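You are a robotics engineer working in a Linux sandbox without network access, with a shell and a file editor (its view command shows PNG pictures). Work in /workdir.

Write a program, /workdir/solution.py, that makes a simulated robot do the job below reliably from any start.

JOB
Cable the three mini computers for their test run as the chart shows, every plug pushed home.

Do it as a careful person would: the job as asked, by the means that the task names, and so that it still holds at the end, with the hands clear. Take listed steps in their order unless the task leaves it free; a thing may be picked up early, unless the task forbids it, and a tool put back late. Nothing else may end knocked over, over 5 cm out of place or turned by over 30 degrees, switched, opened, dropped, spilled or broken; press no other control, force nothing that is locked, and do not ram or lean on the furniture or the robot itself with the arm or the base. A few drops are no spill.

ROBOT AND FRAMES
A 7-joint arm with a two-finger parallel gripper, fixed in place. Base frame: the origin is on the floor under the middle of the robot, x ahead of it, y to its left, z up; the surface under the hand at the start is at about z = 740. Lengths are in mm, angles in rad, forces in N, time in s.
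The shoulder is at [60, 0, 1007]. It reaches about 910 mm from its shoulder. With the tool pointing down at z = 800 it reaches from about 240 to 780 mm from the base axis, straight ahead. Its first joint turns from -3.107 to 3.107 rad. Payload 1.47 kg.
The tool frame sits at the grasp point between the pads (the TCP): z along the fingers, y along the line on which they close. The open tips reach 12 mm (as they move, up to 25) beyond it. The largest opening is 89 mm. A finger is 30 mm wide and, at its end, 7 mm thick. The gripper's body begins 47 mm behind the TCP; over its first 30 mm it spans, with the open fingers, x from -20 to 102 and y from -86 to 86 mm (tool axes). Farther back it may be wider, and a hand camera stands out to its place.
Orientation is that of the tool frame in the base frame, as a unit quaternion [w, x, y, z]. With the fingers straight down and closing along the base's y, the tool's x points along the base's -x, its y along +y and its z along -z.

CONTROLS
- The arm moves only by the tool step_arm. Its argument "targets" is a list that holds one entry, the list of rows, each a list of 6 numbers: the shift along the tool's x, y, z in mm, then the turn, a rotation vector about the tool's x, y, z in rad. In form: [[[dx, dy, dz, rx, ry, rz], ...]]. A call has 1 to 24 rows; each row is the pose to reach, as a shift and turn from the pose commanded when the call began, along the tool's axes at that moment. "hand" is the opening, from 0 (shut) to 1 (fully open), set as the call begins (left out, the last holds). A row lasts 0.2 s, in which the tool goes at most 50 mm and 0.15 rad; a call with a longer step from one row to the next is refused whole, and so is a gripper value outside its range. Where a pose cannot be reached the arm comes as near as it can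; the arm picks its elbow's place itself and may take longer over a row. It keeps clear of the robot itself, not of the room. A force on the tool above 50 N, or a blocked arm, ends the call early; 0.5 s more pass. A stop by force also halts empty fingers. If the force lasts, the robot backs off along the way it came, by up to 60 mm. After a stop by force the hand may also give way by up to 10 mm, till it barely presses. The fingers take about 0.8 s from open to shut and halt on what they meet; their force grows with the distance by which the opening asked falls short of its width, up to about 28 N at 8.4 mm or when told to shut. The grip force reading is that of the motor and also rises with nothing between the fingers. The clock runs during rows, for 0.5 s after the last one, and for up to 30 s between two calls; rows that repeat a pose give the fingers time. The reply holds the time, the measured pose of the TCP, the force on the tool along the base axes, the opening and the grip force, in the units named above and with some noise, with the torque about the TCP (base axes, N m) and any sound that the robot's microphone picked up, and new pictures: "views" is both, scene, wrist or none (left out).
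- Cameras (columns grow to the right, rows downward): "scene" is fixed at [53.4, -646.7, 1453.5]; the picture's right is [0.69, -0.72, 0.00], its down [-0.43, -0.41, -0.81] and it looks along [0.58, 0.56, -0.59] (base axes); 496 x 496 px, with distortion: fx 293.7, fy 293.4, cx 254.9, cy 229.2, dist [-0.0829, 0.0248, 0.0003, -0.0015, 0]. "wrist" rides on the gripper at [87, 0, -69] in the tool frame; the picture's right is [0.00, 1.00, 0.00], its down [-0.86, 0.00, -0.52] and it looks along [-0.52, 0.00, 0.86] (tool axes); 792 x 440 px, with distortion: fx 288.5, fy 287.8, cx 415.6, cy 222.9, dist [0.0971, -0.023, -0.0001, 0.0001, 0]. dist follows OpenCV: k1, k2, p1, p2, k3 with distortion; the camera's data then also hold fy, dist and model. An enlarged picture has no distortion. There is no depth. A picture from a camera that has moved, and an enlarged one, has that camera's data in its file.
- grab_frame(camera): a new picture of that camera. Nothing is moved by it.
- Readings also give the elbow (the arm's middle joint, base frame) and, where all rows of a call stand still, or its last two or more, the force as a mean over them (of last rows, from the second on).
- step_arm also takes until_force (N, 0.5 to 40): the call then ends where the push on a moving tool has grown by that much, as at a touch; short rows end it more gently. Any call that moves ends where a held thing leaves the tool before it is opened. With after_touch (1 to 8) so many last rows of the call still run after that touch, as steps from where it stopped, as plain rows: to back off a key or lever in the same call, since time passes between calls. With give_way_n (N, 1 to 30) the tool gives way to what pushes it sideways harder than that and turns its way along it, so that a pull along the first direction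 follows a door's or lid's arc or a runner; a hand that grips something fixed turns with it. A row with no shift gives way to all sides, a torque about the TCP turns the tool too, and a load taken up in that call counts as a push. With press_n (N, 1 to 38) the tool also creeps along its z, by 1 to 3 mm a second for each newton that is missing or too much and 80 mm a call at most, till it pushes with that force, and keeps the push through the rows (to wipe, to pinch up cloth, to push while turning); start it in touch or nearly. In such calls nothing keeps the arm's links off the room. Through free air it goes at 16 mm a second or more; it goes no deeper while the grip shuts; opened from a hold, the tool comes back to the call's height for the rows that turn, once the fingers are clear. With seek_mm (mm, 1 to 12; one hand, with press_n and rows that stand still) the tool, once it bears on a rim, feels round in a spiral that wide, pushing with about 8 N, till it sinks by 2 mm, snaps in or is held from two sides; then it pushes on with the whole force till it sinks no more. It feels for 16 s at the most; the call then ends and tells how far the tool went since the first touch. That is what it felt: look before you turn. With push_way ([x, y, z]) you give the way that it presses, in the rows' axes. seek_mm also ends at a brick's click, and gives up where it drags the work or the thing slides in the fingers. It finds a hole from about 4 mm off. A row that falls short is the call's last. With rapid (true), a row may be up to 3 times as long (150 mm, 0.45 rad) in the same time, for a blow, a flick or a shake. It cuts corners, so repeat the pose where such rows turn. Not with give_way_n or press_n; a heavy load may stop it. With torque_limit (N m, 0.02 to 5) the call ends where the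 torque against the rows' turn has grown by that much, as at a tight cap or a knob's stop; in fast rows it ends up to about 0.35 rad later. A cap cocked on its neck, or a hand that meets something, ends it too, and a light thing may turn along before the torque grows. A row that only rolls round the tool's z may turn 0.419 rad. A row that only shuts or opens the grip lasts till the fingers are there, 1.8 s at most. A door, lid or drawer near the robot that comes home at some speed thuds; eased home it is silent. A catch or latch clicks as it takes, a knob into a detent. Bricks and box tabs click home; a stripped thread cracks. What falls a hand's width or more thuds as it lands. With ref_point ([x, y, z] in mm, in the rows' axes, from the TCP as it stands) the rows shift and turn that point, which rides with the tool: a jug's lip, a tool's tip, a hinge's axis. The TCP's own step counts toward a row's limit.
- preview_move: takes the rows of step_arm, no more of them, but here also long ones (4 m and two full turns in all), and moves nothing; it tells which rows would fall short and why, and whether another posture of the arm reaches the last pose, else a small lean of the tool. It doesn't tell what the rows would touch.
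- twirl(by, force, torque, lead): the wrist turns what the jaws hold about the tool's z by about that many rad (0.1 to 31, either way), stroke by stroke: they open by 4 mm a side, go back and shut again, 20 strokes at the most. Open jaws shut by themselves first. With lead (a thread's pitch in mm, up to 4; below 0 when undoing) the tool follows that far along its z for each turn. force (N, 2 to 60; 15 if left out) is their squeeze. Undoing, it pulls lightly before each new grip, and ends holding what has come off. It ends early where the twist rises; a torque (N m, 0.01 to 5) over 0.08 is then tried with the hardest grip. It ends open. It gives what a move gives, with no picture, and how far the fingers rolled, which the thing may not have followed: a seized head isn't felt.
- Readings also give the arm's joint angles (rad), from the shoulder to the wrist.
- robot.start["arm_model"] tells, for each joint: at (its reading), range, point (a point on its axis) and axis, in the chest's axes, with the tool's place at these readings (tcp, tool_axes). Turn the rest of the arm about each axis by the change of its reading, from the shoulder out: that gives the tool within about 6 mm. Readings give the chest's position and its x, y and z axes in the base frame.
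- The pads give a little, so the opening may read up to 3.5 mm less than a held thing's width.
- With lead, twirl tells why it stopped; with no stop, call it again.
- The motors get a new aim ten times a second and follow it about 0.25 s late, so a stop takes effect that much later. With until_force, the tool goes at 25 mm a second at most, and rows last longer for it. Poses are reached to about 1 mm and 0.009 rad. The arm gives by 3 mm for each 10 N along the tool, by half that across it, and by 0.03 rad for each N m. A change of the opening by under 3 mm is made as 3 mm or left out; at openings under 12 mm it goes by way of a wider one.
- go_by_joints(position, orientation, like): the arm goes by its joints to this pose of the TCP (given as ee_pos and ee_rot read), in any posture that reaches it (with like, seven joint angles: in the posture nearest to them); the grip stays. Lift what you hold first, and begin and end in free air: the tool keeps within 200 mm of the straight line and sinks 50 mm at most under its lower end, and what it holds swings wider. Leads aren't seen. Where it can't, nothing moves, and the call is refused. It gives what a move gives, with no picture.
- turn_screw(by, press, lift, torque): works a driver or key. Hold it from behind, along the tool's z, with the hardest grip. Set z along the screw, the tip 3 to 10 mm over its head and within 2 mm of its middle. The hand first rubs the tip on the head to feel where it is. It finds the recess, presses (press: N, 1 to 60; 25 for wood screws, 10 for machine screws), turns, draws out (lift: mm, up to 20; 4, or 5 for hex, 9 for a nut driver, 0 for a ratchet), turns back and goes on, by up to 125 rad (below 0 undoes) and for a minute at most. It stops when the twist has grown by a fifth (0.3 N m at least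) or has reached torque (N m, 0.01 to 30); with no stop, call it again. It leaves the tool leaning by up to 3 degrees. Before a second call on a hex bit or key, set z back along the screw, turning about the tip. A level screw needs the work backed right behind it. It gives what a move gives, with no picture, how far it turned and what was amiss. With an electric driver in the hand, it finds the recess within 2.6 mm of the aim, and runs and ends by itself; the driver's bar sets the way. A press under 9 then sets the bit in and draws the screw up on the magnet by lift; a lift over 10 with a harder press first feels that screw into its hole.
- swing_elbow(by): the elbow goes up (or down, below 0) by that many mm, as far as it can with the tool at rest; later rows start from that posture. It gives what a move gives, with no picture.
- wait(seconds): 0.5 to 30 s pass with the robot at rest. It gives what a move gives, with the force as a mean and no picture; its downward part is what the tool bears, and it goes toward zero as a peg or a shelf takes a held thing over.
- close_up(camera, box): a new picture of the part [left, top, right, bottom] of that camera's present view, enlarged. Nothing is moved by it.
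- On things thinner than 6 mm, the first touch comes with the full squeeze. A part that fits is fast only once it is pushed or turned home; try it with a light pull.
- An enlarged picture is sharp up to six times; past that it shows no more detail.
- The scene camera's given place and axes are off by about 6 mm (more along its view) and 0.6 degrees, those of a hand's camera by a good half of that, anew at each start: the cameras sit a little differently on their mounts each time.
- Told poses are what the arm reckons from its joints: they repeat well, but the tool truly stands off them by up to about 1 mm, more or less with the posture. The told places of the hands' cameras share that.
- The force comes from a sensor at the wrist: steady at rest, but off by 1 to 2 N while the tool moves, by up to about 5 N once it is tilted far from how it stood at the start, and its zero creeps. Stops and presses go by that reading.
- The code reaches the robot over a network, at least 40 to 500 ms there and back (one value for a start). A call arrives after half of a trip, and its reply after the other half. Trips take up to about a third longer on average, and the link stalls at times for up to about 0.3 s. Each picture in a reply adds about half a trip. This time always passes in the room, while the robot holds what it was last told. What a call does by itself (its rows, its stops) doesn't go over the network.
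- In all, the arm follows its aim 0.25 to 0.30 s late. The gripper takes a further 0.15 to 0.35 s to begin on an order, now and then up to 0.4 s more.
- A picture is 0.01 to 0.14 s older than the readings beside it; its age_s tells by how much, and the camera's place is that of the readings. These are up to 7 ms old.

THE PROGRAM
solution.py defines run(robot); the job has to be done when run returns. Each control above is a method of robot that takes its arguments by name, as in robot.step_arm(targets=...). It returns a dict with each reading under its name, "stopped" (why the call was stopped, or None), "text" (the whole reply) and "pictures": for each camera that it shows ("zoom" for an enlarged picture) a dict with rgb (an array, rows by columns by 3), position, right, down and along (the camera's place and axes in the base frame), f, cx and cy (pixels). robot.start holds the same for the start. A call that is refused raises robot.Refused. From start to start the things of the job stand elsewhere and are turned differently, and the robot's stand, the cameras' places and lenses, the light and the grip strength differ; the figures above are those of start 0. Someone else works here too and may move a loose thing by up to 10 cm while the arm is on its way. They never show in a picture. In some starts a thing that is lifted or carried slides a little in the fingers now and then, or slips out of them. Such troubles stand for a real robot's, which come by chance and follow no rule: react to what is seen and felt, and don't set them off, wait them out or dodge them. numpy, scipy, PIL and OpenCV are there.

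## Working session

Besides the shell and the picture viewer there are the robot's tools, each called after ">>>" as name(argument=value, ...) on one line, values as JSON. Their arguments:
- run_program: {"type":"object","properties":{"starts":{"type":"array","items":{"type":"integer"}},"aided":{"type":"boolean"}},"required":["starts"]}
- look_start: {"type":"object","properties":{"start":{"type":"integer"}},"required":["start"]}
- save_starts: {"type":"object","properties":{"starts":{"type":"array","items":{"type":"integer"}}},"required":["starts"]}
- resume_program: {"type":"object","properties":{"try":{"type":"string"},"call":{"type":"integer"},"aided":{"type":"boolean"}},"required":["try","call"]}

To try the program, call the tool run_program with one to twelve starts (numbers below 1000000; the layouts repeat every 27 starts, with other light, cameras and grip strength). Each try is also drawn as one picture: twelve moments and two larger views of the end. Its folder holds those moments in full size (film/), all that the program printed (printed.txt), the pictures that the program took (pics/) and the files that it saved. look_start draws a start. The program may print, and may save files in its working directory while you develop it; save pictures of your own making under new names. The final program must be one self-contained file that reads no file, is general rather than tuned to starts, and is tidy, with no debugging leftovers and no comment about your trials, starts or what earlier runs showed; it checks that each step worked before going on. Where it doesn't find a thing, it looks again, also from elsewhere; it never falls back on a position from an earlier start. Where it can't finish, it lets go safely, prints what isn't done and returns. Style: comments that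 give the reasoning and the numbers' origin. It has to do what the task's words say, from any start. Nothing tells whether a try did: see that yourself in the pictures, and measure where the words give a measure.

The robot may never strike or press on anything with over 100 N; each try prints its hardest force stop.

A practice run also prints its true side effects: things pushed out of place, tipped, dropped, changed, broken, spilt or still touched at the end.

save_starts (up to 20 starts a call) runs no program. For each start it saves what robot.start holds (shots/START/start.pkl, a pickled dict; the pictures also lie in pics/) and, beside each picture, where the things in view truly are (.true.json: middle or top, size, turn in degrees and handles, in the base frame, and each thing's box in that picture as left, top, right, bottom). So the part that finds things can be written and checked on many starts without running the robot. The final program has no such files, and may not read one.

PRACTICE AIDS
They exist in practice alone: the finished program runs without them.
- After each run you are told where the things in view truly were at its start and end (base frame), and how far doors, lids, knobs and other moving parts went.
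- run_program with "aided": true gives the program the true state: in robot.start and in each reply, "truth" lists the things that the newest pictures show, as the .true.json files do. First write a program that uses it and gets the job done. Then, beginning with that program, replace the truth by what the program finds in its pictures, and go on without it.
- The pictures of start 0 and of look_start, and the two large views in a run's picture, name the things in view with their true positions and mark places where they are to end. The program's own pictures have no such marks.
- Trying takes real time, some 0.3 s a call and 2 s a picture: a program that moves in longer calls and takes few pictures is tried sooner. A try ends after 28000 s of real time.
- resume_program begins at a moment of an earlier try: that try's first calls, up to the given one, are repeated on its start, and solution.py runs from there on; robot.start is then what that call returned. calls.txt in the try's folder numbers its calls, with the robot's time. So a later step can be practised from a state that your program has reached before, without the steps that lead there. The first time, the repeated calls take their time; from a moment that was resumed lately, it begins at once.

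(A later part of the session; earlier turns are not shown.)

View /workdir/my/scene_m1.png

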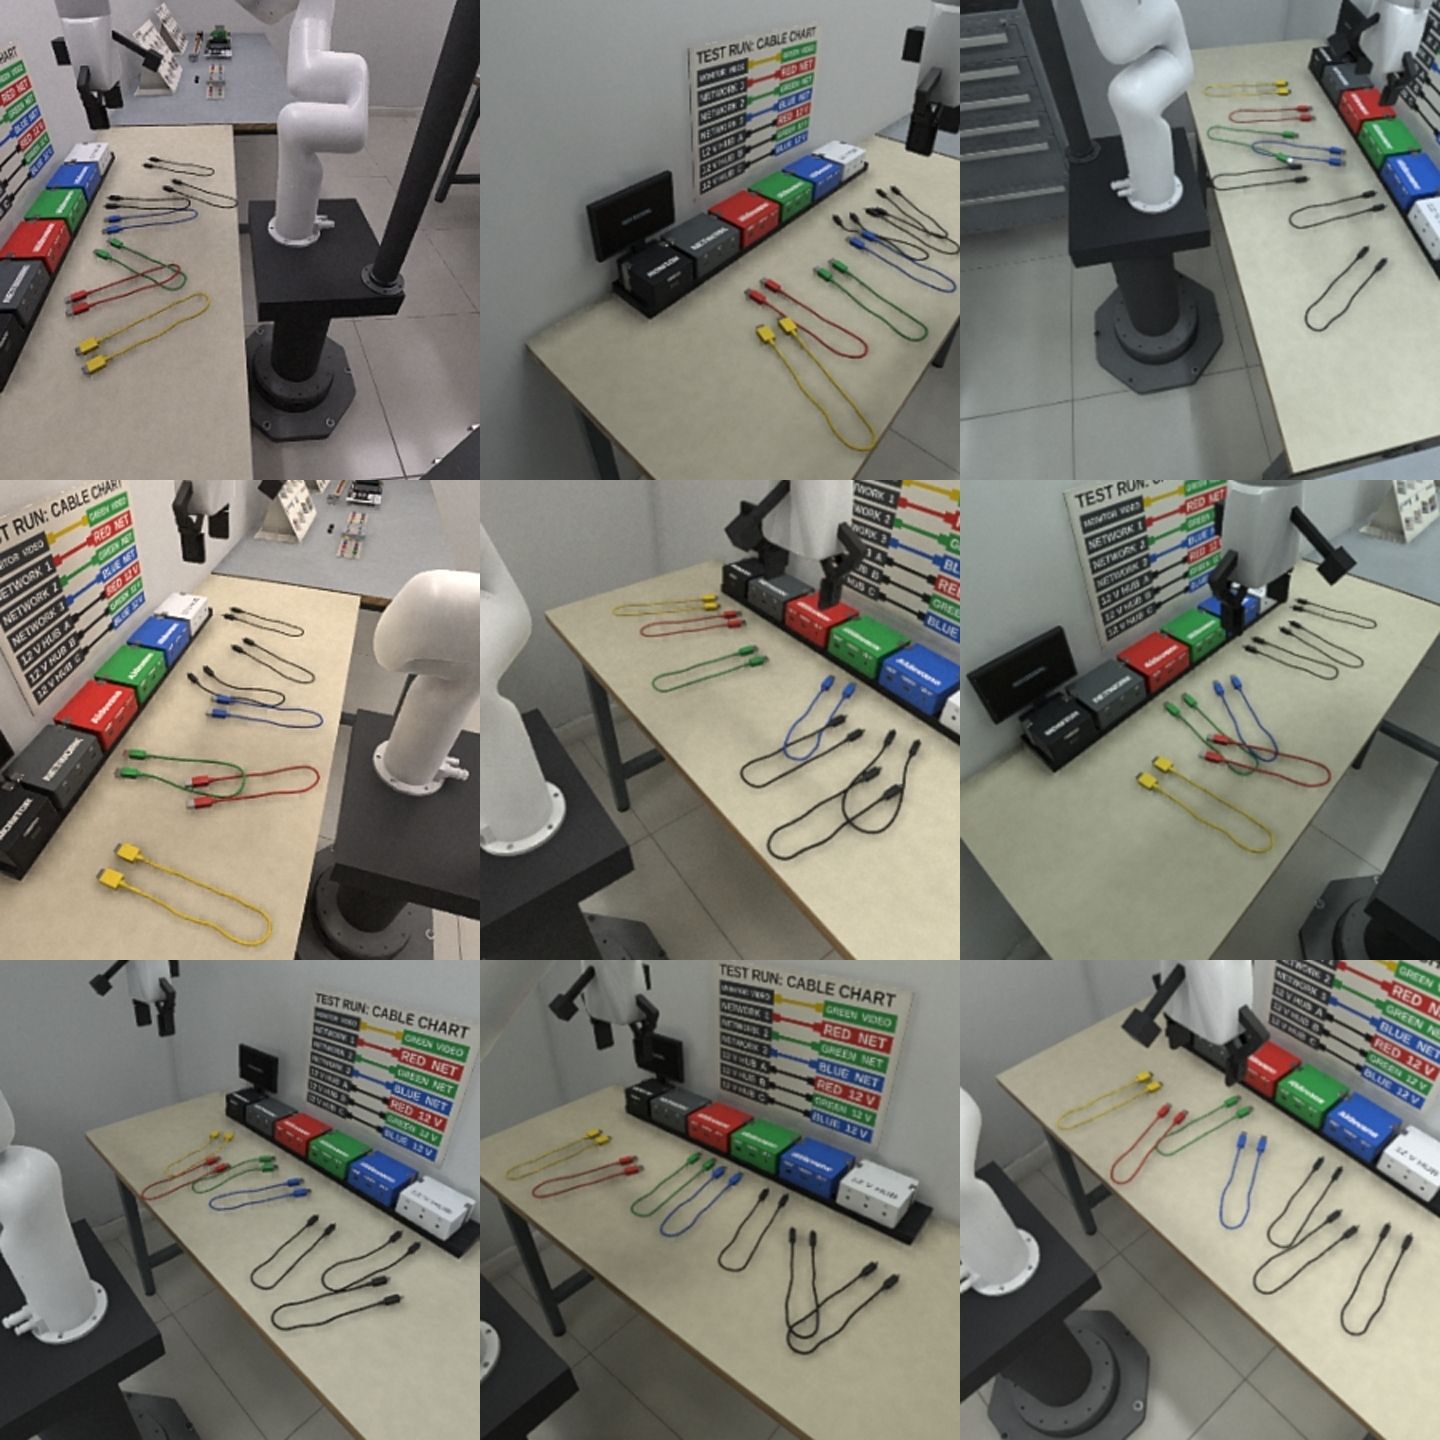

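View /workdir/my/wrist_m1.png

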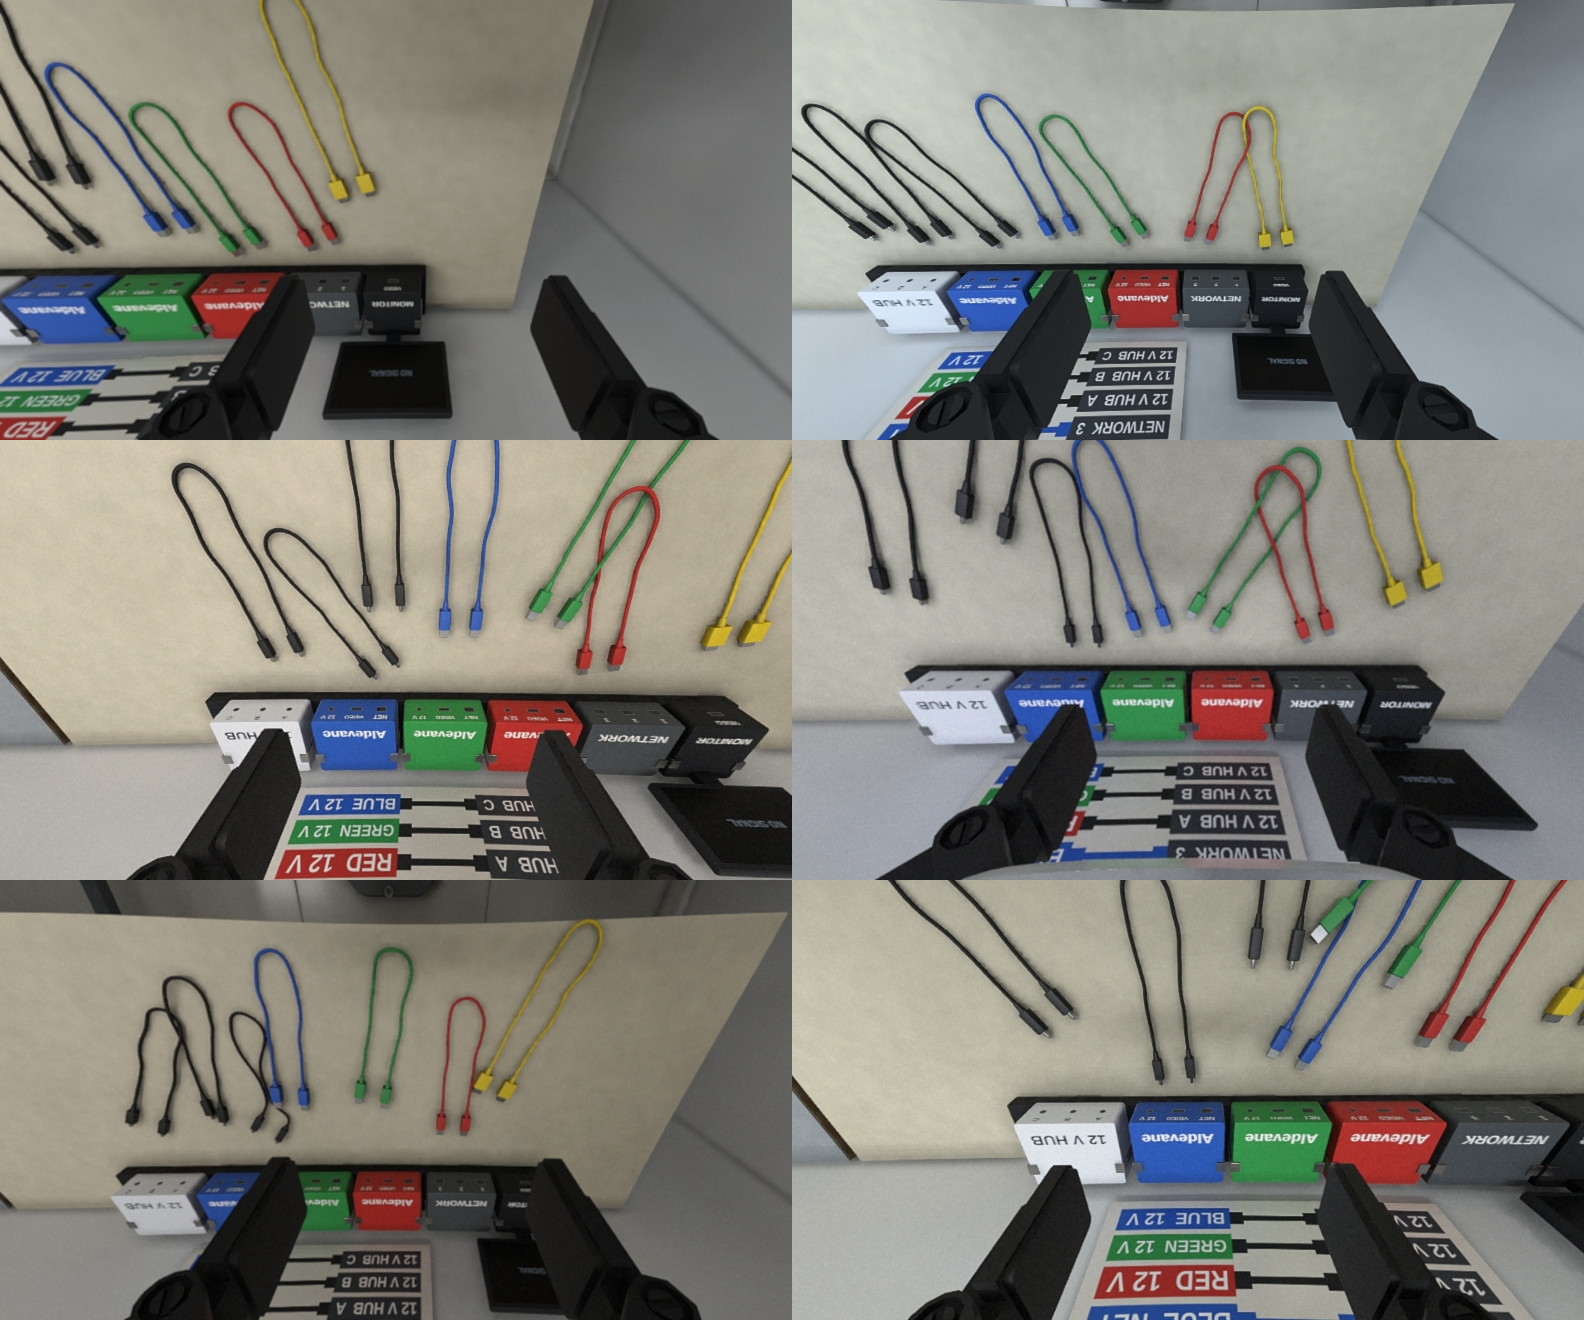

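```bash
cd /workdir; python3 -c "
import cv2, numpy as np
ims=[cv2.imread(f'shots/{i}/pics/000_wrist.png') for i in range(40)]
def m(idx,name):
    sub=[ims[i].copy() for i in idx]
    for s,i in zip(sub,idx): cv2.putText(s,str(i),(5,25),0,0.9,(255,0,255),2)
    cv2.imwrite(name,np.vstack([np.hstack(sub[r*2:r*2+2]) for r in range(len(sub)//2)]))
m(range(13,21),'my/wrist_m2.png'); m([21,22,23,24,25,26,27,28],'my/wrist_m3.png')
import pickle,json
for i in range(40):
    d=pickle.load(open(f'shots/{i}/start.pkl','rb'))
    w=d['pictures']['wrist']; s=d['pictures']['scene']
    T=json.load(open(f'shots/{i}/pics/000_wrist.true.json'))['things']+json.load(open(f'shots/{i}/pics/000_scene.true.json'))['things']
    pl=[t for t in T if 'plug' in t['name']]
    print(i,d['ee_pos'],d['ee_rot'],d['chest position'],d['opening'],w['rgb'].shape,w['f'],s['rgb'].shape,s['position'],'z',min(t['foot_top_z'][0] for t in pl), set(t['name'] for t in T if 'plug' not in t['name'] and 'lead' not in t['name']))
"
```

```text
0 [368.0, 132.6, 1084.6] [-0.001, -0.001, 1.0, 0.0] [0.1, 0.2, 1007.0] 88.8 (440, 792, 3) 288.5 (496, 496, 3) [  53.4 -646.7 1453.5] z 740.0 set()
1 [376.3, 166.9, 1102.5] [0.001, -0.003, 1.0, 0.0] [0.0, 0.1, 1007.2] 89.0 (440, 792, 3) 288.5 (496, 496, 3) [ 220.2 -645.2 1453.8] z 740.0 set()
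2 [413.7, -337.3, 1060.4] [0.0, 0.0, 1.0, 0.0] [0.1, 0.0, 1007.0] 88.9 (440, 792, 3) 288.5 (496, 496, 3) [ 401.2  645.2 1293.8] z 740.0 set()
3 [257.0, -445.6, 1119.0] [0.0, -0.001, 1.0, 0.0] [0.0, 0.1, 1007.0] 88.8 (440, 792, 3) 288.5 (496, 496, 3) [ 401.4  495.3 1293.7] z 740.0 set()
4 [368.0, 134.8, 1057.6] [0.0, 0.001, 1.0, 0.0] [-0.0, -0.1, 1007.1] 88.8 (440, 792, 3) 288.5 (496, 496, 3) [  53.6 -646.3 1294.2] z 739.0 set()
5 [427.3, -57.5, 1103.8] [0.001, 0.0, 1.0, 0.0] [0.1, -0.0, 1007.0] 88.9 (440, 792, 3) 288.5 (496, 496, 3) [ 221.8  645.6 1293.6] z 739.0 set()
6 [356.6, 348.5, 1122.3] [0.0, 0.0, 1.0, 0.0] [0.0, 0.0, 1007.0] 88.9 (440, 792, 3) 288.5 (496, 496, 3) [ 221.5  645.6 1293.5] z 740.0 set()
7 [391.2, 363.3, 1070.2] [0.0, 0.0, 1.0, 0.0] [0.1, -0.0, 1007.1] 88.8 (440, 792, 3) 288.5 (496, 496, 3) [ 220.4 -495.7 1293.1] z 740.0 set()
8 [412.3, 242.1, 1110.2] [0.0, 0.0, 1.0, 0.0] [0.0, 0.3, 1006.8] 88.9 (440, 792, 3) 288.5 (496, 496, 3) [  53.3  496.9 1453.3] z 740.0 set()
9 [441.3, -184.6, 1046.6] [0.0, 0.0, 1.0, 0.0] [0.2, 0.1, 1006.9] 89.0 (440, 792, 3) 288.5 (496, 496, 3) [ 222.1 -645.9 1293.2] z 740.0 set()
10 [423.5, 48.2, 1063.6] [0.0, 0.001, 1.0, -0.003] [-0.1, -0.1, 1007.0] 88.8 (440, 792, 3) 288.5 (496, 496, 3) [ 219.8  645.4 1293.4] z 740.0 set()
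11 [381.8, 86.8, 1088.6] [0.0, -0.001, 1.0, 0.001] [-0.0, 0.0, 1007.1] 88.8 (440, 792, 3) 288.5 (496, 496, 3) [ 223.3  646.3 1293.9] z 740.0 set()
12 [468.5, -83.2, 1032.0] [0.0, -0.001, 1.0, 0.0] [-0.1, 0.0, 1007.2] 88.9 (440, 792, 3) 288.5 (496, 496, 3) [  50.7 -646.5 1452.4] z 739.0 set()
13 [433.6, -19.4, 1091.4] [-0.001, 0.0, 1.0, -0.001] [-0.0, -0.1, 1007.0] 88.8 (440, 792, 3) 288.5 (496, 496, 3) [ 221.3  495.8 1293.1] z 740.0 set()
14 [447.7, -115.5, 1028.0] [0.0, -0.001, 1.0, 0.0] [-0.2, 0.1, 1007.1] 88.8 (440, 792, 3) 288.5 (496, 496, 3) [  52.6 -496.4 1293.2] z 740.0 set()
15 [454.4, 134.8, 1046.7] [0.0, 0.0, 1.0, 0.0] [0.0, 0.1, 1006.9] 88.8 (440, 792, 3) 288.5 (496, 496, 3) [ 222.6  496.8 1292.9] z 740.0 set()
16 [396.7, 238.2, 1100.5] [0.0, 0.0, 1.0, -0.001] [-0.2, -0.1, 1006.9] 88.7 (440, 792, 3) 288.5 (496, 496, 3) [  52.9 -496.3 1293.6] z 740.0 set()
17 [475.9, 73.0, 1048.2] [0.001, -0.001, 1.0, 0.001] [-0.0, -0.0, 1006.9] 88.8 (440, 792, 3) 288.5 (496, 496, 3) [  53.6 -496.9 1293.5] z 740.0 set()
18 [378.0, -176.0, 1102.6] [0.0, 0.0, 1.0, 0.0] [0.0, -0.1, 1007.1] 88.7 (440, 792, 3) 288.5 (496, 496, 3) [  52.5 -497.6 1452.3] z 740.0 set()
19 [384.9, -257.4, 1061.9] [0.0, -0.001, 1.0, 0.0] [-0.0, -0.3, 1006.9] 88.8 (440, 792, 3) 288.5 (496, 496, 3) [  53.2  496.4 1453.6] z 740.0 set()
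20 [363.2, -20.0, 1093.6] [0.0, -0.001, 1.0, 0.0] [-0.0, -0.1, 1007.0] 88.7 (440, 792, 3) 288.5 (496, 496, 3) [ 221.1 -645.6 1293.2] z 740.0 set()
21 [382.0, 72.4, 1081.8] [0.0, 0.0, 1.0, 0.0] [0.1, 0.1, 1006.9] 88.8 (440, 792, 3) 288.5 (496, 496, 3) [  53.2 -497.9 1452.5] z 740.0 set()
22 [391.1, 12.4, 1123.3] [0.0, 0.001, 1.0, 0.001] [0.0, 0.1, 1006.9] 88.8 (440, 792, 3) 288.5 (496, 496, 3) [ 222.1 -645.7 1293.6] z 740.0 set()
23 [390.5, 31.9, 1074.2] [0.0, 0.0, 1.0, 0.0] [0.0, -0.0, 1006.9] 88.8 (440, 792, 3) 288.5 (496, 496, 3) [ 223.1  496.9 1293.2] z 740.0 set()
24 [465.8, -189.5, 1047.2] [0.0, 0.0, 1.0, 0.0] [-0.0, -0.2, 1007.1] 88.8 (440, 792, 3) 288.5 (496, 496, 3) [  52.9 -646.3 1453.5] z 740.0 set()
25 [392.0, -247.0, 1084.9] [-0.001, -0.003, 1.0, 0.0] [-0.1, -0.1, 1006.9] 88.8 (440, 792, 3) 288.5 (496, 496, 3) [  52.8 -496.  1293.8] z 740.0 set()
26 [375.9, 109.2, 1115.8] [0.001, -0.001, 1.0, 0.0] [-0.0, 0.1, 1006.9] 88.9 (440, 792, 3) 288.5 (496, 496, 3) [ 402.  -646.1 1293.1] z 740.0 set()
27 [391.9, 127.6, 1065.6] [0.0, -0.001, 1.0, 0.0] [-0.1, -0.1, 1007.0] 89.0 (440, 792, 3) 288.5 (496, 496, 3) [  54.4 -497.3 1294.2] z 740.0 set()
28 [436.1, -115.8, 1044.0] [0.0, 0.0, 1.0, 0.001] [-0.1, 0.0, 1007.0] 88.8 (440, 792, 3) 288.5 (496, 496, 3) [  53.7  646.9 1293.6] z 740.0 set()
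29 [533.7, 25.2, 1022.7] [0.0, 0.0, 1.0, 0.0] [-0.2, 0.1, 1007.0] 88.8 (440, 792, 3) 288.5 (496, 496, 3) [ 222.4 -647.3 1452.3] z 740.0 set()
30 [368.3, 169.7, 1128.5] [0.0, 0.0, 1.0, 0.0] [-0.0, 0.1, 1006.8] 88.7 (440, 792, 3) 288.5 (496, 496, 3) [ 221.7 -646.3 1452.8] z 740.0 set()
31 [417.0, 286.7, 1122.5] [0.0, -0.001, 1.0, 0.0] [-0.0, -0.1, 1007.0] 88.8 (440, 792, 3) 288.5 (496, 496, 3) [ 220.9 -645.6 1453.3] z 739.0 set()
32 [434.1, -160.4, 1031.8] [0.0, 0.0, 1.0, 0.0] [-0.1, 0.1, 1006.9] 88.8 (440, 792, 3) 288.5 (496, 496, 3) [ 221.7  497.1 1452.2] z 739.0 set()
33 [452.8, -94.9, 1021.3] [0.001, -0.001, 1.0, 0.0] [0.1, -0.1, 1007.1] 88.8 (440, 792, 3) 288.5 (496, 496, 3) [ 221.   645.6 1293.3] z 740.0 set()
34 [392.1, 139.8, 1035.1] [0.0, -0.001, 1.0, -0.001] [-0.1, 0.1, 1007.2] 88.8 (440, 792, 3) 288.5 (496, 496, 3) [  52.7 -646.4 1453.2] z 740.0 set()
35 [373.2, 36.9, 1100.7] [-0.001, -0.001, 1.0, 0.0] [0.0, -0.0, 1007.1] 88.8 (440, 792, 3) 288.5 (496, 496, 3) [ 401.4  496.7 1452.4] z 740.0 set()
36 [483.8, 217.4, 1081.7] [0.001, 0.0, 1.0, 0.0] [-0.1, -0.1, 1007.0] 88.8 (440, 792, 3) 288.5 (496, 496, 3) [ 400.2 -645.8 1452.9] z 740.0 set()
37 [451.7, -100.3, 1032.1] [0.001, -0.001, 1.0, 0.0] [-0.2, -0.1, 1007.1] 88.8 (440, 792, 3) 288.5 (496, 496, 3) [ 221.7 -646.4 1452.6] z 740.0 set()
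38 [370.0, -278.2, 1084.5] [0.0, -0.001, 1.0, 0.0] [0.0, -0.2, 1007.1] 88.8 (440, 792, 3) 288.5 (496, 496, 3) [  53.9 -646.2 1294.7] z 740.0 set()
39 [402.1, -269.4, 1070.0] [0.0, 0.001, 1.0, -0.001] [0.2, -0.1, 1006.9] 88.8 (440, 792, 3) 288.5 (496, 496, 3) [  52.8  496.8 1452.9] z 739.0 set()
```

View /workdir/my/wrist_m2.png

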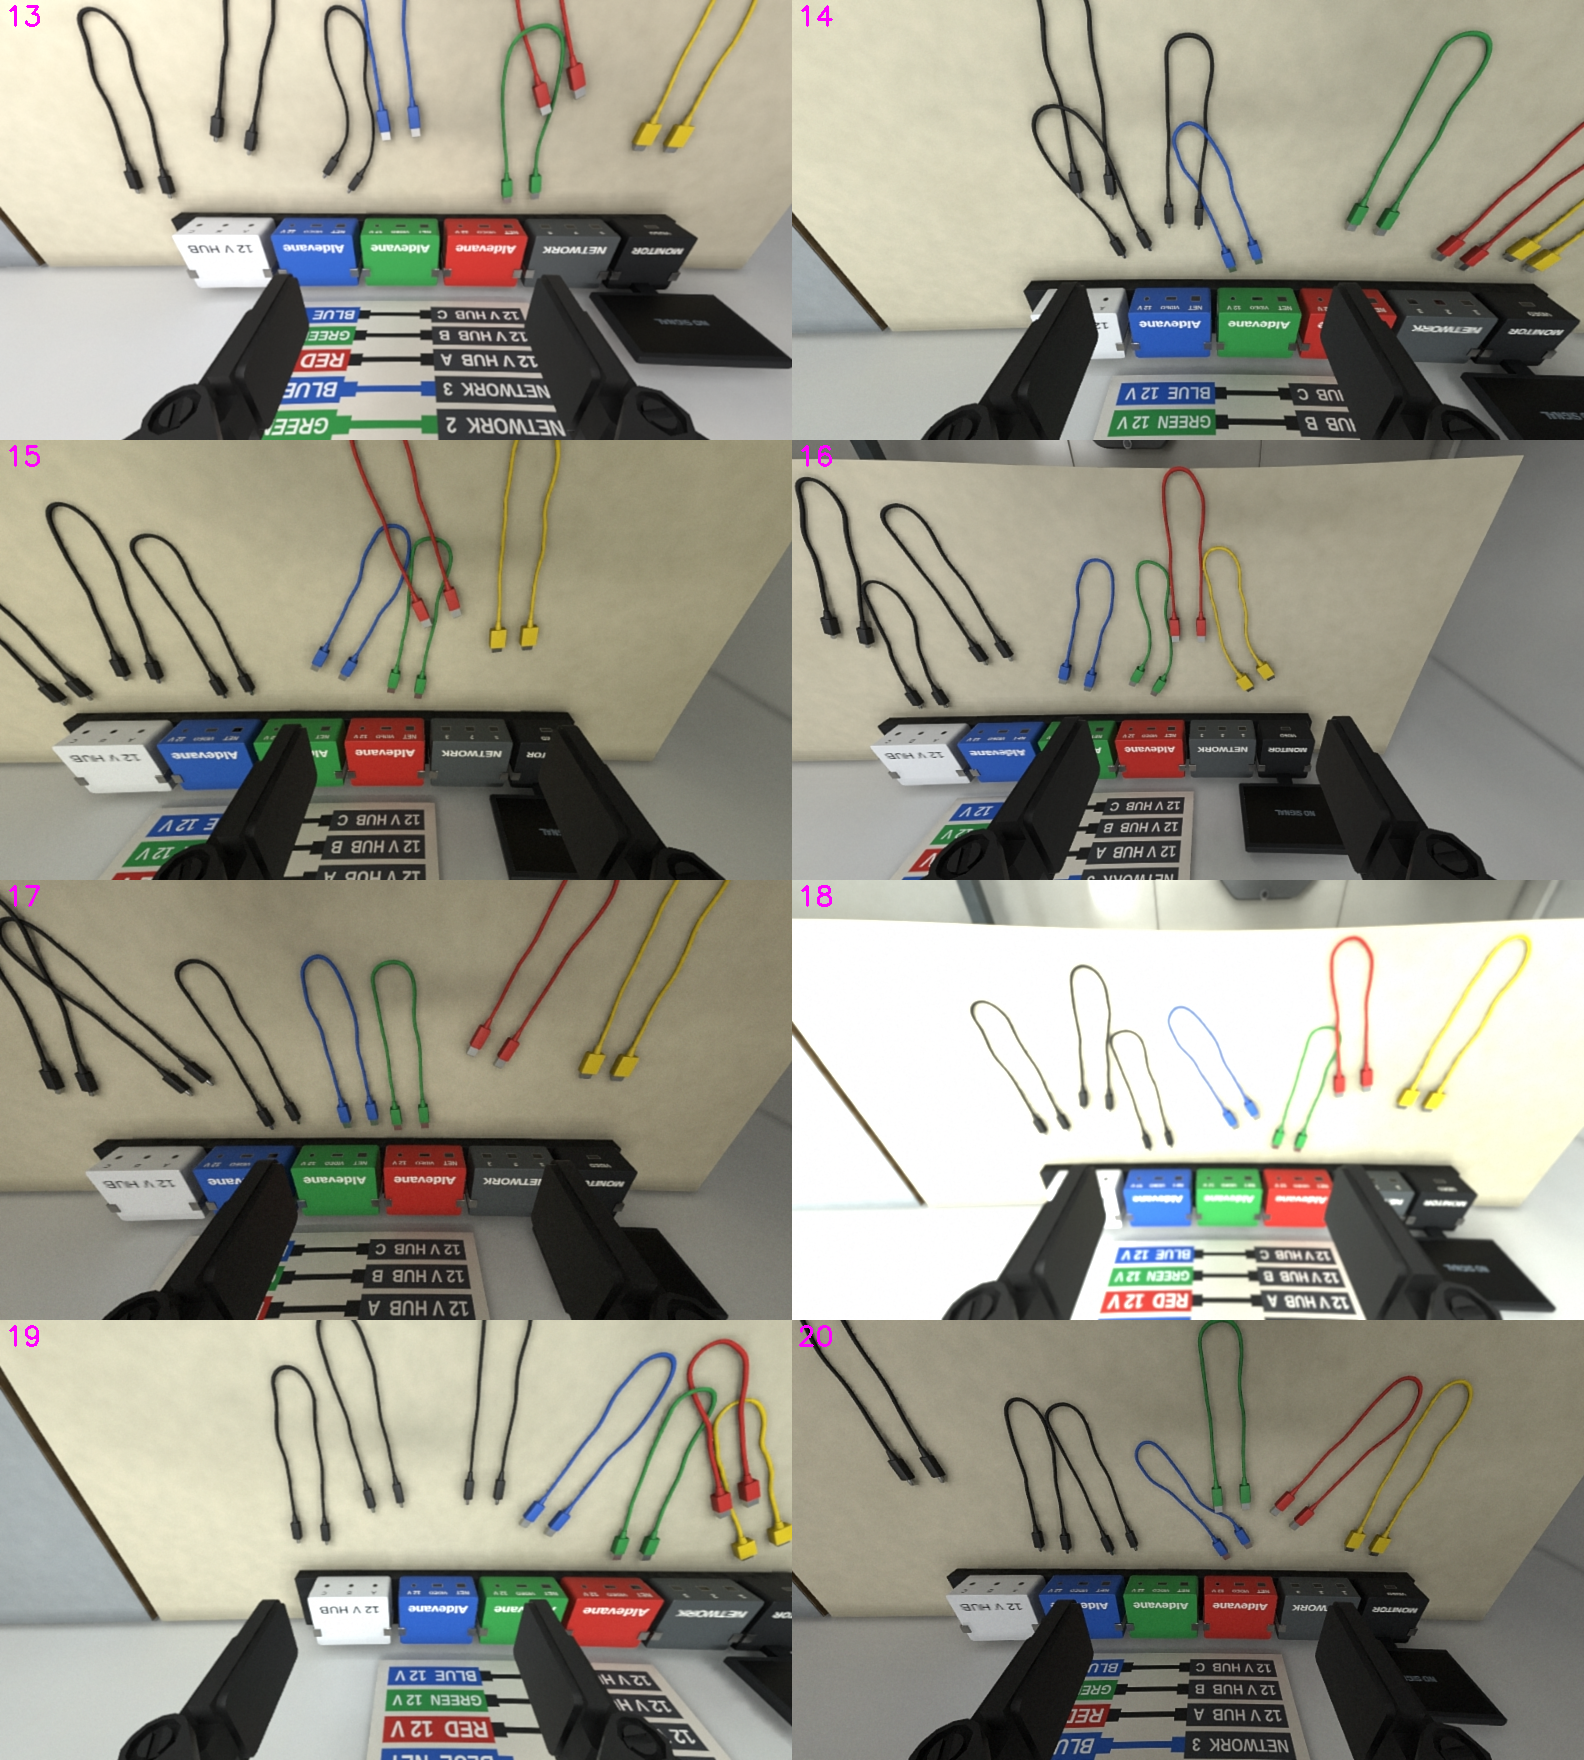

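View /workdir/my/wrist_m3.png

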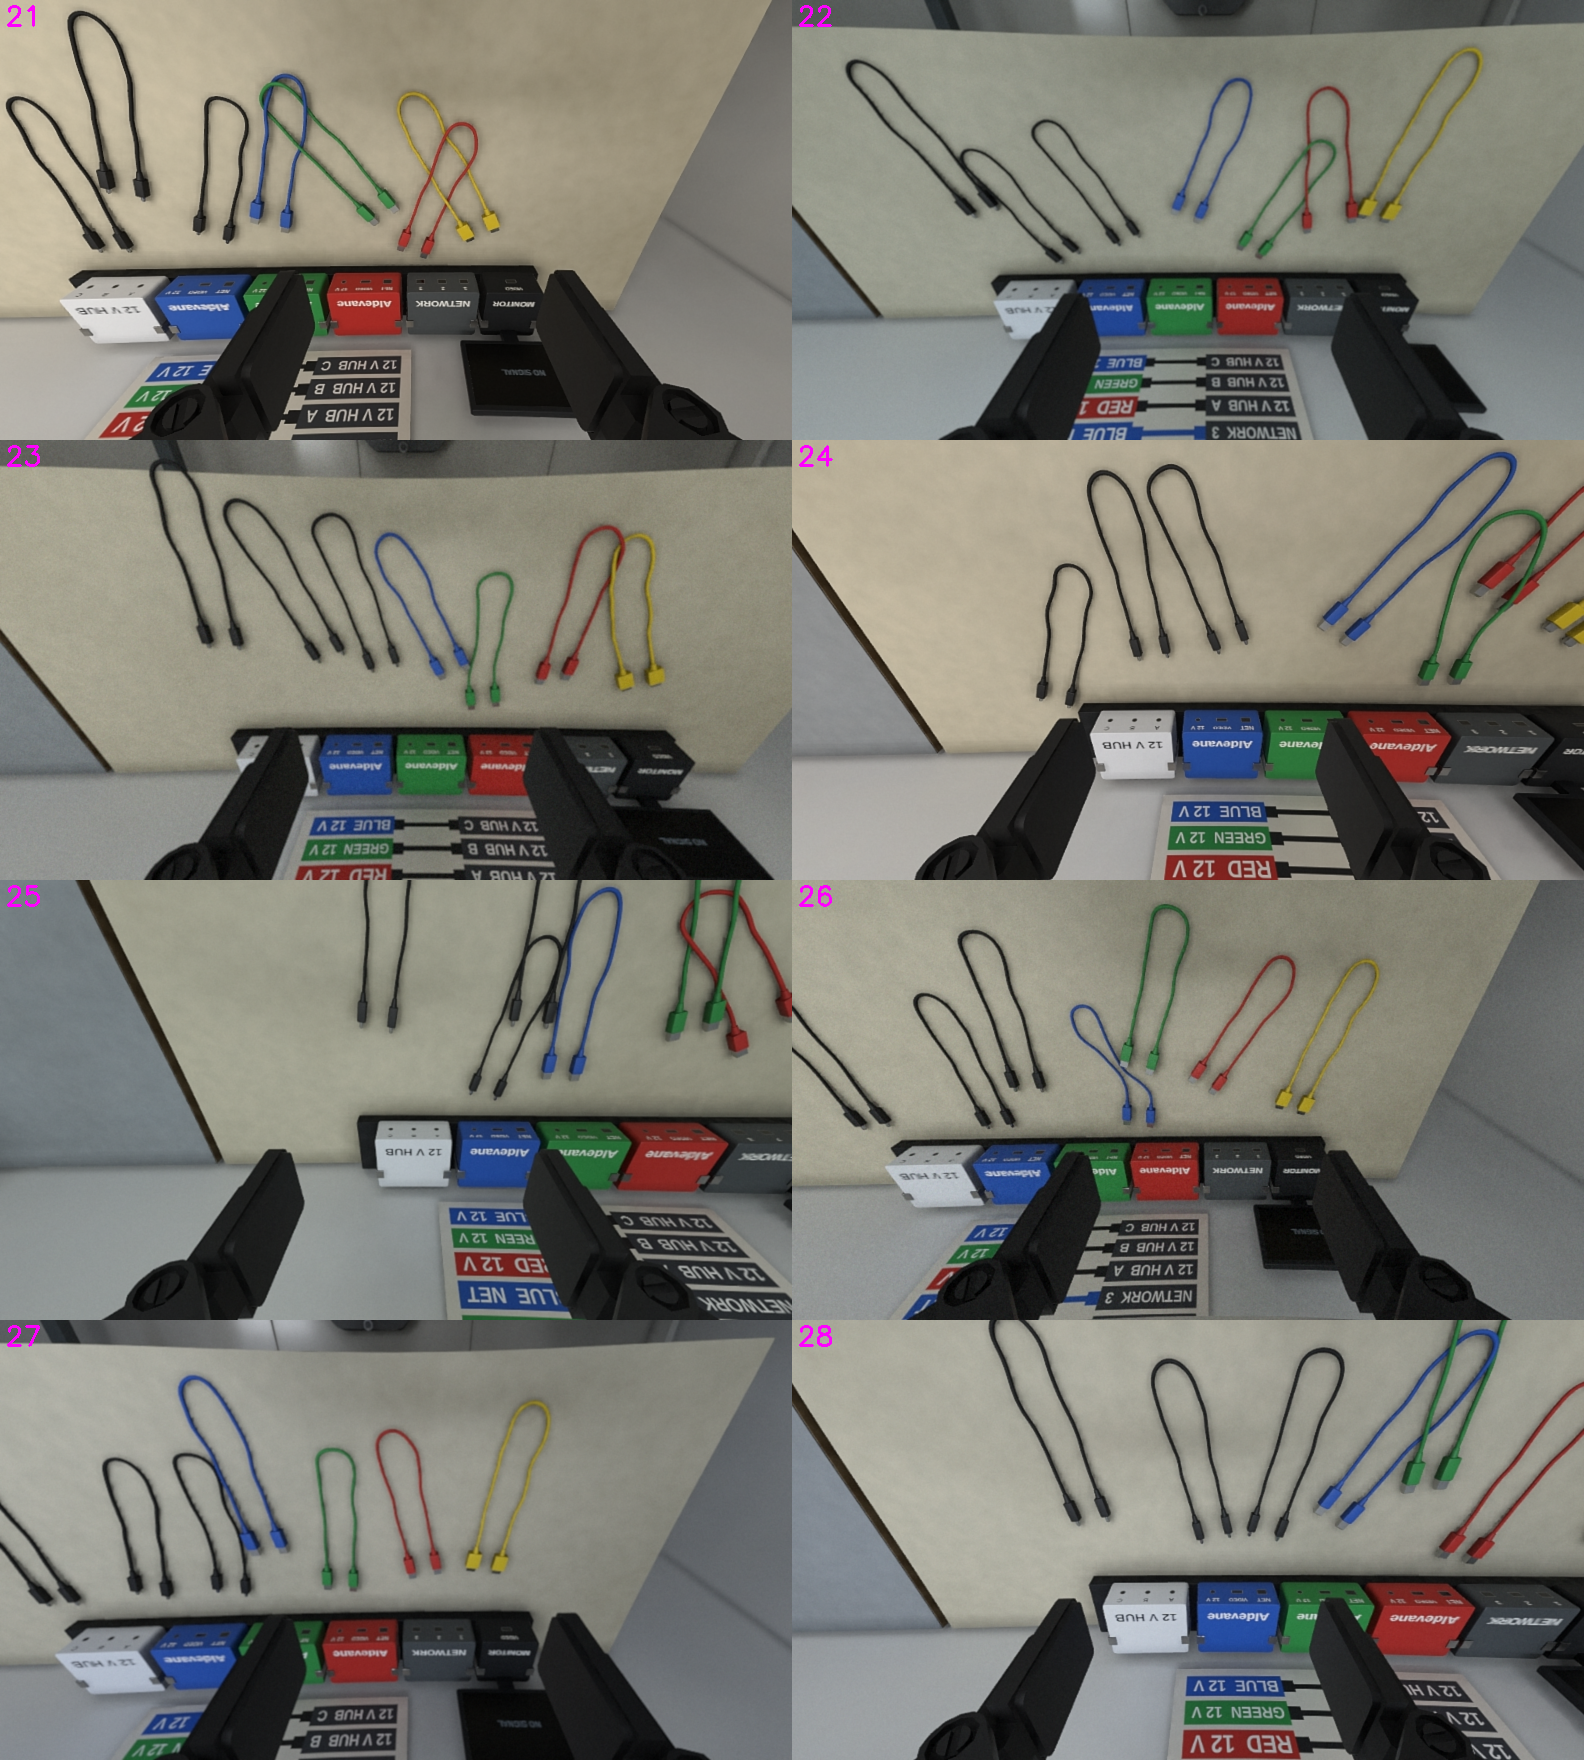

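```bash
cd /workdir; cat > my/base.py <<'EOF'
import numpy as np, cv2, pickle, time
from scipy.spatial.transform import Rotation as Rot

def qmat(q):
    return Rot.from_quat([q[1], q[2], q[3], q[0]]).as_matrix()

def tool_rot(yaw=0.0, tilt=0.0, roll=0.0):
    R0 = np.diag([-1.0, 1.0, -1.0])
    return Rot.from_euler('ZYX', [yaw, -tilt, roll]).as_matrix() @ R0

class Arm:
    def __init__(s, robot):
        s.r = robot; s.last = robot.start
    @property
    def p(s): return np.array(s.last['ee_pos'], float)
    @property
    def R(s): return qmat(s.last['ee_rot'])
    def rows(s, p, R, step=40., rstep=0.12):
        d = s.R.T @ (np.array(p, float) - s.p)
        w = Rot.from_matrix(s.R.T @ R).as_rotvec()
        n = int(max(1, np.ceil(np.linalg.norm(d) / step), np.ceil(np.linalg.norm(w) / rstep)))
        return [[*map(float, d * k / n), *map(float, w * k / n)] for k in range(1, n + 1)]
    def go(s, p, R=None, step=40., hold=1, **kw):
        R = s.R if R is None else R
        while True:
            rows = s.rows(p, R, step)
            if len(rows) + hold <= 24:
                s.last = s.r.step_arm(targets=[rows + rows[-1:] * hold], **kw)
                return s.last
            s.last = s.r.step_arm(targets=[rows[:20]], **{k: v for k, v in kw.items() if k != 'views'})
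            if s.last['stopped']: return s.last
    def hand(s, mm, **kw):
        s.last = s.r.step_arm(targets=[[[0] * 6]], hand=float(np.clip(mm / 89., 0, 1)), **kw)
        return s.last
EOF
cat my/base.py > solution.py; cat >> solution.py <<'EOF'

def run(robot):
    a = Arm(robot)
    print(robot.start.get('truth'))
    r = a.go([450, 0, 1000], tool_rot(0, 0.6), views='both'); print(r['text']); print(list(r.keys()))
    r = robot.close_up(camera='wrist', box=[280, 200, 560, 440]); print(r['text'], list(r.keys()), {k: v for k, v in r['pictures']['zoom'].items() if k != 'rgb'}, r['pictures']['zoom']['rgb'].shape)
    for y in (200, 0, -200):
        r = a.go([600, y, 850], tool_rot(0, 0.2), views='wrist'); print(r['text'])
        r = robot.close_up(camera='wrist', box=[270, 150, 560, 330]); print(r['pictures']['zoom']['rgb'].shape)
    r = a.go([560, 238, 800], tool_rot(0, 0), views='wrist'); print(r['text'])
    r = robot.close_up(camera='wrist', box=[300, 170, 520, 330]); print(r['pictures']['zoom']['rgb'].shape)
    r = a.go([560, 138, 800], tool_rot(0, 0), views='wrist'); print(r['text'])
    r = robot.close_up(camera='wrist', box=[300, 170, 520, 330]); print(r['pictures']['zoom']['rgb'].shape)
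    r = a.go([600, -170, 800], tool_rot(0, 0), views='wrist'); print(r['text'])
    r = robot.close_up(camera='wrist', box=[300, 170, 520, 330]); print(r['pictures']['zoom']['rgb'].shape)
    r = a.hand(20, views='wrist'); print(r['text'])
    r = a.hand(0, views='both'); print(r['text'])
    for y in (-400,-350, -300, 300, 350, 400):
      for t in (0, 0.15):
        rows = a.rows([690, y, 780], tool_rot(0, t), 400, 1)
        print(y, t, robot.preview_move(targets=[rows])['text'])
EOF
```

```text
(no output)
```

>>> run_program(starts=[0], aided=true)

```text
start 0: the program ran to its end; ended at 29 s after 28 calls; force stops 0; side effects: none; picture: runs/004_start0/film.png
truly, at the start (base frame, mm): yellow video lead middle [443.0, 257.0, 743.0]; yellow video plug middle [572.0, 260.0, 746.0], turned -98.0 degrees; yellow video plug middle [567.0, 218.0, 746.0], turned -98.0 degrees; red network lead middle [457.0, 114.0, 743.0]; red network plug middle [570.0, 158.0, 746.0], turned -79.0 degrees; red network plug middle [578.0, 117.0, 746.0], turned -79.0 degrees; green network lead middle [483.0, 14.0, 743.0]; green network plug middle [604.0, 23.0, 746.0], turned -96.0 degrees; green network plug middle [600.0, -19.0, 746.0], turned -96.0 degrees; blue network lead middle [409.0, -110.0, 743.0]; blue network plug middle [526.0, -78.0, 746.0], turned -85.0 degrees; blue network plug middle [529.0, -120.0, 746.0], turned -85.0 degrees; black power lead middle [493.0, -159.0, 743.0]; black power plug middle [614.0, -152.0, 746.0], turned -103.0 degrees; black power plug middle [604.0, -193.0, 746.0], turned -103.0 degrees; black power lead middle [497.0, -261.0, 743.0]
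truly, at the end (base frame, mm): red network lead middle [457.0, 114.0, 743.0]; green network lead middle [483.0, 14.0, 743.0]; green network plug middle [604.0, 23.0, 746.0], turned -96.0 degrees; green network plug middle [600.0, -19.0, 746.0], turned -96.0 degrees; blue network lead middle [409.0, -110.0, 743.0]; blue network plug middle [526.0, -78.0, 746.0], turned -85.0 degrees; blue network plug middle [529.0, -120.0, 746.0], turned -85.0 degrees; black power lead middle [493.0, -159.0, 743.0]; black power plug middle [614.0, -152.0, 746.0], turned -103.0 degrees; black power plug middle [604.0, -193.0, 746.0], turned -103.0 degrees; black power lead middle [497.0, -261.0, 743.0]; black power plug middle [616.0, -273.0, 746.0], turned -106.0 degrees; black power plug middle [604.0, -313.0, 746.0], turned -106.0 degrees; black power lead middle [506.0, -441.0, 743.0]; black power plug middle [623.0, -417.0, 746.0], turned -89.0 degrees; black power plug middle [624.0, -459.0, 746.0], turned -89.0 degrees
joints allow a turn about the tool's z of: [6.283, -0.175]
chest position: [0.1, 0.2, 1007.0]
chest axes: [[1.0, -0.0001, 0.0], [0.0001, 1.0, 0.0], [0.0, 0.0, 1.0]]
(441, 792, 3)
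clock: 23.1
ee_pos: [599.2, -169.9, 800.7]
ee_rot: [0.0, -0.001, 1.0, 0.0]
force: [0.4, -0.4, 0.2]
mean force: [0.28, -0.32, 0.1]
torque: [0.05, 0.05, -0.01]
opening: 19.9
finger_force: 0.1
joint angles: [-1.073, 0.771, 0.918, 1.787, -0.738, 0.967, -2.986]
elbow: [205.0, -180.0, 1195.2]
joints allow a turn about the tool's z of: [6.283, -0.175]
chest position: [0.1, 0.2, 1007.0]
chest axes: [[1.0, 0.0, 0.0], [0.0, 1.0, 0.0], [0.0, 0.0, 1.0]]
clock: 24.9
ee_pos: [599.2, -170.0, 800.7]
ee_rot: [0.0, -0.001, 1.0, 0.0]
force: [0.4, -0.4, 0.2]
mean force: [0.28, -0.33, 0.13]
torque: [0.05, 0.05, -0.01]
opening: 0.0
finger_force: 22.3
joint angles: [-1.073, 0.771, 0.918, 1.787, -0.738, 0.967, -2.986]
elbow: [205.0, -180.0, 1195.2]
joints allow a turn about the tool's z of: [6.283, -0.175]
chest position: [0.1, 0.2, 1007.0]
chest axes: [[1.0, 0.0, 0.0], [0.0, 1.0, 0.0], [0.0, 0.0, 1.0]]
-400 0 would fall short: row 1 (row 1: joint 7 at its end (1 is at the shoulder); short by 116.0 mm and 0.0 rad; no clear posture reaches the last pose from here; it does with the tool turned by [0.0, -0.524, 0.0] rad about the base axes)
-400 0.15 would fall short: row 1 (row 1: joint 7 at its end (1 is at the shoulder); short by 100.0 mm and 0.07 rad; another posture of the arm reaches the last pose)
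-350 0 would fall short: row 1 (row 1: joint 7 at its end (1 is at the shoulder); short by 71.0 mm and 0.0 rad; another posture of the arm reaches the last pose)
-350 0.15 would fall short: row 1 (row 1: joint 7 at its end (1 is at the shoulder); short by 56.0 mm and 0.052 rad; another posture of the arm reaches the last pose)
-300 0 would fall short: row 1 (row 1: joint 7 at its end (1 is at the shoulder); short by 30.0 mm and 0.0 rad; another posture of the arm reaches the last pose)
-300 0.15 would fall short: row 1 (row 1: joint 7 at its end (1 is at the shoulder); short by 9.0 mm and 0.0 rad; another posture of the arm reaches the last pose)
300 0 every row is in reach
300 0.15 every row is in reach
350 0 every row is in reach
350 0.15 every row is in reach
400 0 would fall short: row 2 (row 2: the arm is stretched; short by 37.0 mm and 0.0 rad; no clear posture reaches the last pose from here; it does with the tool turned by [0.367, -0.367, 0.0] rad about the base axes)
400 0.15 every row is in reach
```

```bash
cd /workdir; ls runs/004_start0 runs/004_start0/pics; cat runs/004_start0/calls.txt; sed -n 2,75p runs/004_start0/printed.txt | cut -c1-600 | grep -v chest
```

```text
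runs/004_start0:
calls.txt
film
film.png
pics
printed.txt
solution.py

runs/004_start0/pics:
000_scene.json
000_scene.png
000_wrist.json
000_wrist.png
001_scene.json
001_scene.png
001_wrist.json
001_wrist.png
002_zoom.json
002_zoom.png
003_wrist.json
003_wrist.png
004_zoom.json
004_zoom.png
005_wrist.json
005_wrist.png
007_zoom.json
007_zoom.png
008_wrist.json
008_wrist.png
009_zoom.json
009_zoom.png
010_wrist.json
010_wrist.png
012_zoom.json
012_zoom.png
013_wrist.json
013_wrist.png
014_zoom.json
014_zoom.png
015_wrist.json
015_wrist.png
017_zoom.json
017_zoom.png
018_wrist.json
018_wrist.png
019_scene.json
019_scene.png
019_wrist.json
019_wrist.png
1 2.1 s step_arm
2 2.6 s close_up
3 5.6 s step_arm
4 6.0 s close_up
5 8.4 s step_arm
6 8.8 s close_up
7 11.1 s step_arm
8 11.5 s close_up
9 15.2 s step_arm
10 15.6 s close_up
11 17.4 s step_arm
12 17.7 s close_up
13 20.6 s step_arm
14 21.0 s close_up
15 23.1 s step_arm
16 24.9 s step_arm
17 25.4 s preview_move
18 25.7 s preview_move
19 26.0 s preview_move
20 26.3 s preview_move
21 26.6 s preview_move
22 26.8 s preview_move
23 27.1 s preview_move
24 27.4 s preview_move
25 27.6 s preview_move
26 27.9 s preview_move
27 28.2 s preview_move
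28 28.4 s preview_move
clock: 2.1
ee_pos: [450.4, -0.4, 1000.5]
ee_rot: [0.294, 0.0, 0.956, 0.001]
force: [0.5, -0.2, 0.3]
torque: [0.02, 0.1, 0.03]
opening: 88.8
finger_force: 0.1
joint angles: [0.822, -0.941, -0.761, 2.705, -1.019, 0.784, -2.416]
elbow: [-58.9, -182.0, 1211.1]
joints allow a turn about the tool's z of: [6.109, -0.698]
1.91 times; it has an f, cx and cy of its own ['stopped', 'text', '1.91 times; it has an f, cx and cy of its own', 'truth', 'pictures'] {'position': array([3.398e+02, 5.000e-01, 1.008e+03]), 'right': array([-8.e-04,  1.e+00, -1.e-03]), 'down': array([0.4172, 0.0013, 0.9088]), 'along': array([ 9.088e-01,  3.000e-04, -4.172e-01]), 'f': 549.6, 'cx': 388.1, 'cy': 43.7, 'age_s': 0.029} (441, 792, 3)
clock: 5.6
ee_pos: [600.2, 200.2, 849.2]
ee_rot: [0.1, 0.001, 0.995, -0.001]
force: [-0.3, 0.4, -0.2]
torque: [-0.05, -0.04, -0.02]
opening: 88.8
finger_force: 0.0
joint angles: [1.012, 0.475, -0.688, 1.957, 0.36, 0.649, -3.002]
elbow: [178.1, 127.1, 1249.0]
joints allow a turn about the tool's z of: [6.283, -0.349]
(441, 792, 3)
clock: 8.4
ee_pos: [600.4, -0.7, 850.8]
ee_rot: [0.101, 0.0, 0.995, 0.0]
force: [0.2, -0.1, 0.0]
torque: [0.02, 0.04, 0.01]
opening: 88.8
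finger_force: 0.1
joint angles: [-0.237, 0.271, 0.239, 2.131, -0.117, 0.548, -3.06]
elbow: [186.9, -17.9, 1276.0]
joints allow a turn about the tool's z of: [6.283, 0.0]
(441, 792, 3)
clock: 11.1
ee_pos: [600.1, -200.3, 850.1]
ee_rot: [0.101, 0.0, 0.995, 0.001]
force: [0.5, -0.1, 0.4]
torque: [0.0, 0.09, 0.0]
opening: 88.8
finger_force: 0.1
joint angles: [-1.29, 0.654, 1.028, 1.927, -0.705, 0.761, -3.061]
elbow: [159.0, -179.0, 1223.1]
joints allow a turn about the tool's z of: [6.283, -0.175]
(441, 792, 3)
clock: 15.2
ee_pos: [559.6, 237.9, 799.0]
ee_rot: [0.0, -0.001, 1.0, 0.0]
force: [0.1, -0.5, 0.5]
torque: [0.06, 0.01, 0.0]
opening: 88.8
finger_force: 0.0
joint angles: [-0.37, 0.764, 0.956, 1.84, -0.764, 0.958, -2.211]
elbow: [285.1, -41.0, 1197.0]
joints allow a turn about the tool's z of: [6.283, -1.047]
(441, 792, 3)
clock: 17.4
ee_pos: [559.6, 138.0, 800.0]
ee_rot: [0.0, -0.001, 1.0, 0.0]
force: [-0.2, -0.3, 0.1]
torque: [0.04, -0.02, 0.0]
opening: 88.8
finger_force: 0.1
joint angles: [-0.634, 0.67, 0.993, 1.995, -0.737, 0.887, -2.379]
```

```bash
cd /workdir; cat > my/mont.py <<'EOF'
import sys, cv2, numpy as np, os
def mont(files, out, cols=2, scale=1.0, rot=False, label=True):
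    ims=[]
    for f in files:
        im=cv2.imread(f) if isinstance(f,str) else f
        if rot: im=im[::-1,::-1].copy()
        if scale!=1: im=cv2.resize(im,None,fx=scale,fy=scale,interpolation=cv2.INTER_AREA)
        if label and isinstance(f,str): cv2.putText(im,os.path.basename(f)[:-4],(3,14),0,0.5,(255,0,255),1)
        ims.append(im)
    H=max(i.shape[0] for i in ims); W=max(i.shape[1] for i in ims)
    rows=(len(ims)+cols-1)//cols
    M=np.zeros((rows*H,cols*W,3),np.uint8)
    for k,i in enumerate(ims): M[k//cols*H:k//cols*H+i.shape[0],k%cols*W:k%cols*W+i.shape[1]]=i
    cv2.imwrite(out,M)
if __name__=='__main__':
    mont(sys.argv[4:],sys.argv[1],int(sys.argv[2]),float(sys.argv[3]))
EOF
cd runs/004_start0/pics; python3 -c "
import sys; sys.path.insert(0,'/workdir/my')
from mont import *
mont(['001_wrist.png','002_zoom.png','003_wrist.png','004_zoom.png','007_zoom.png','009_zoom.png'],'/workdir/my/a.png',rot=True)
mont(['010_wrist.png','012_zoom.png','014_zoom.png','017_zoom.png','018_wrist.png','019_wrist.png'],'/workdir/my/b.png',rot=True)
"
```

```text
(no output)
```

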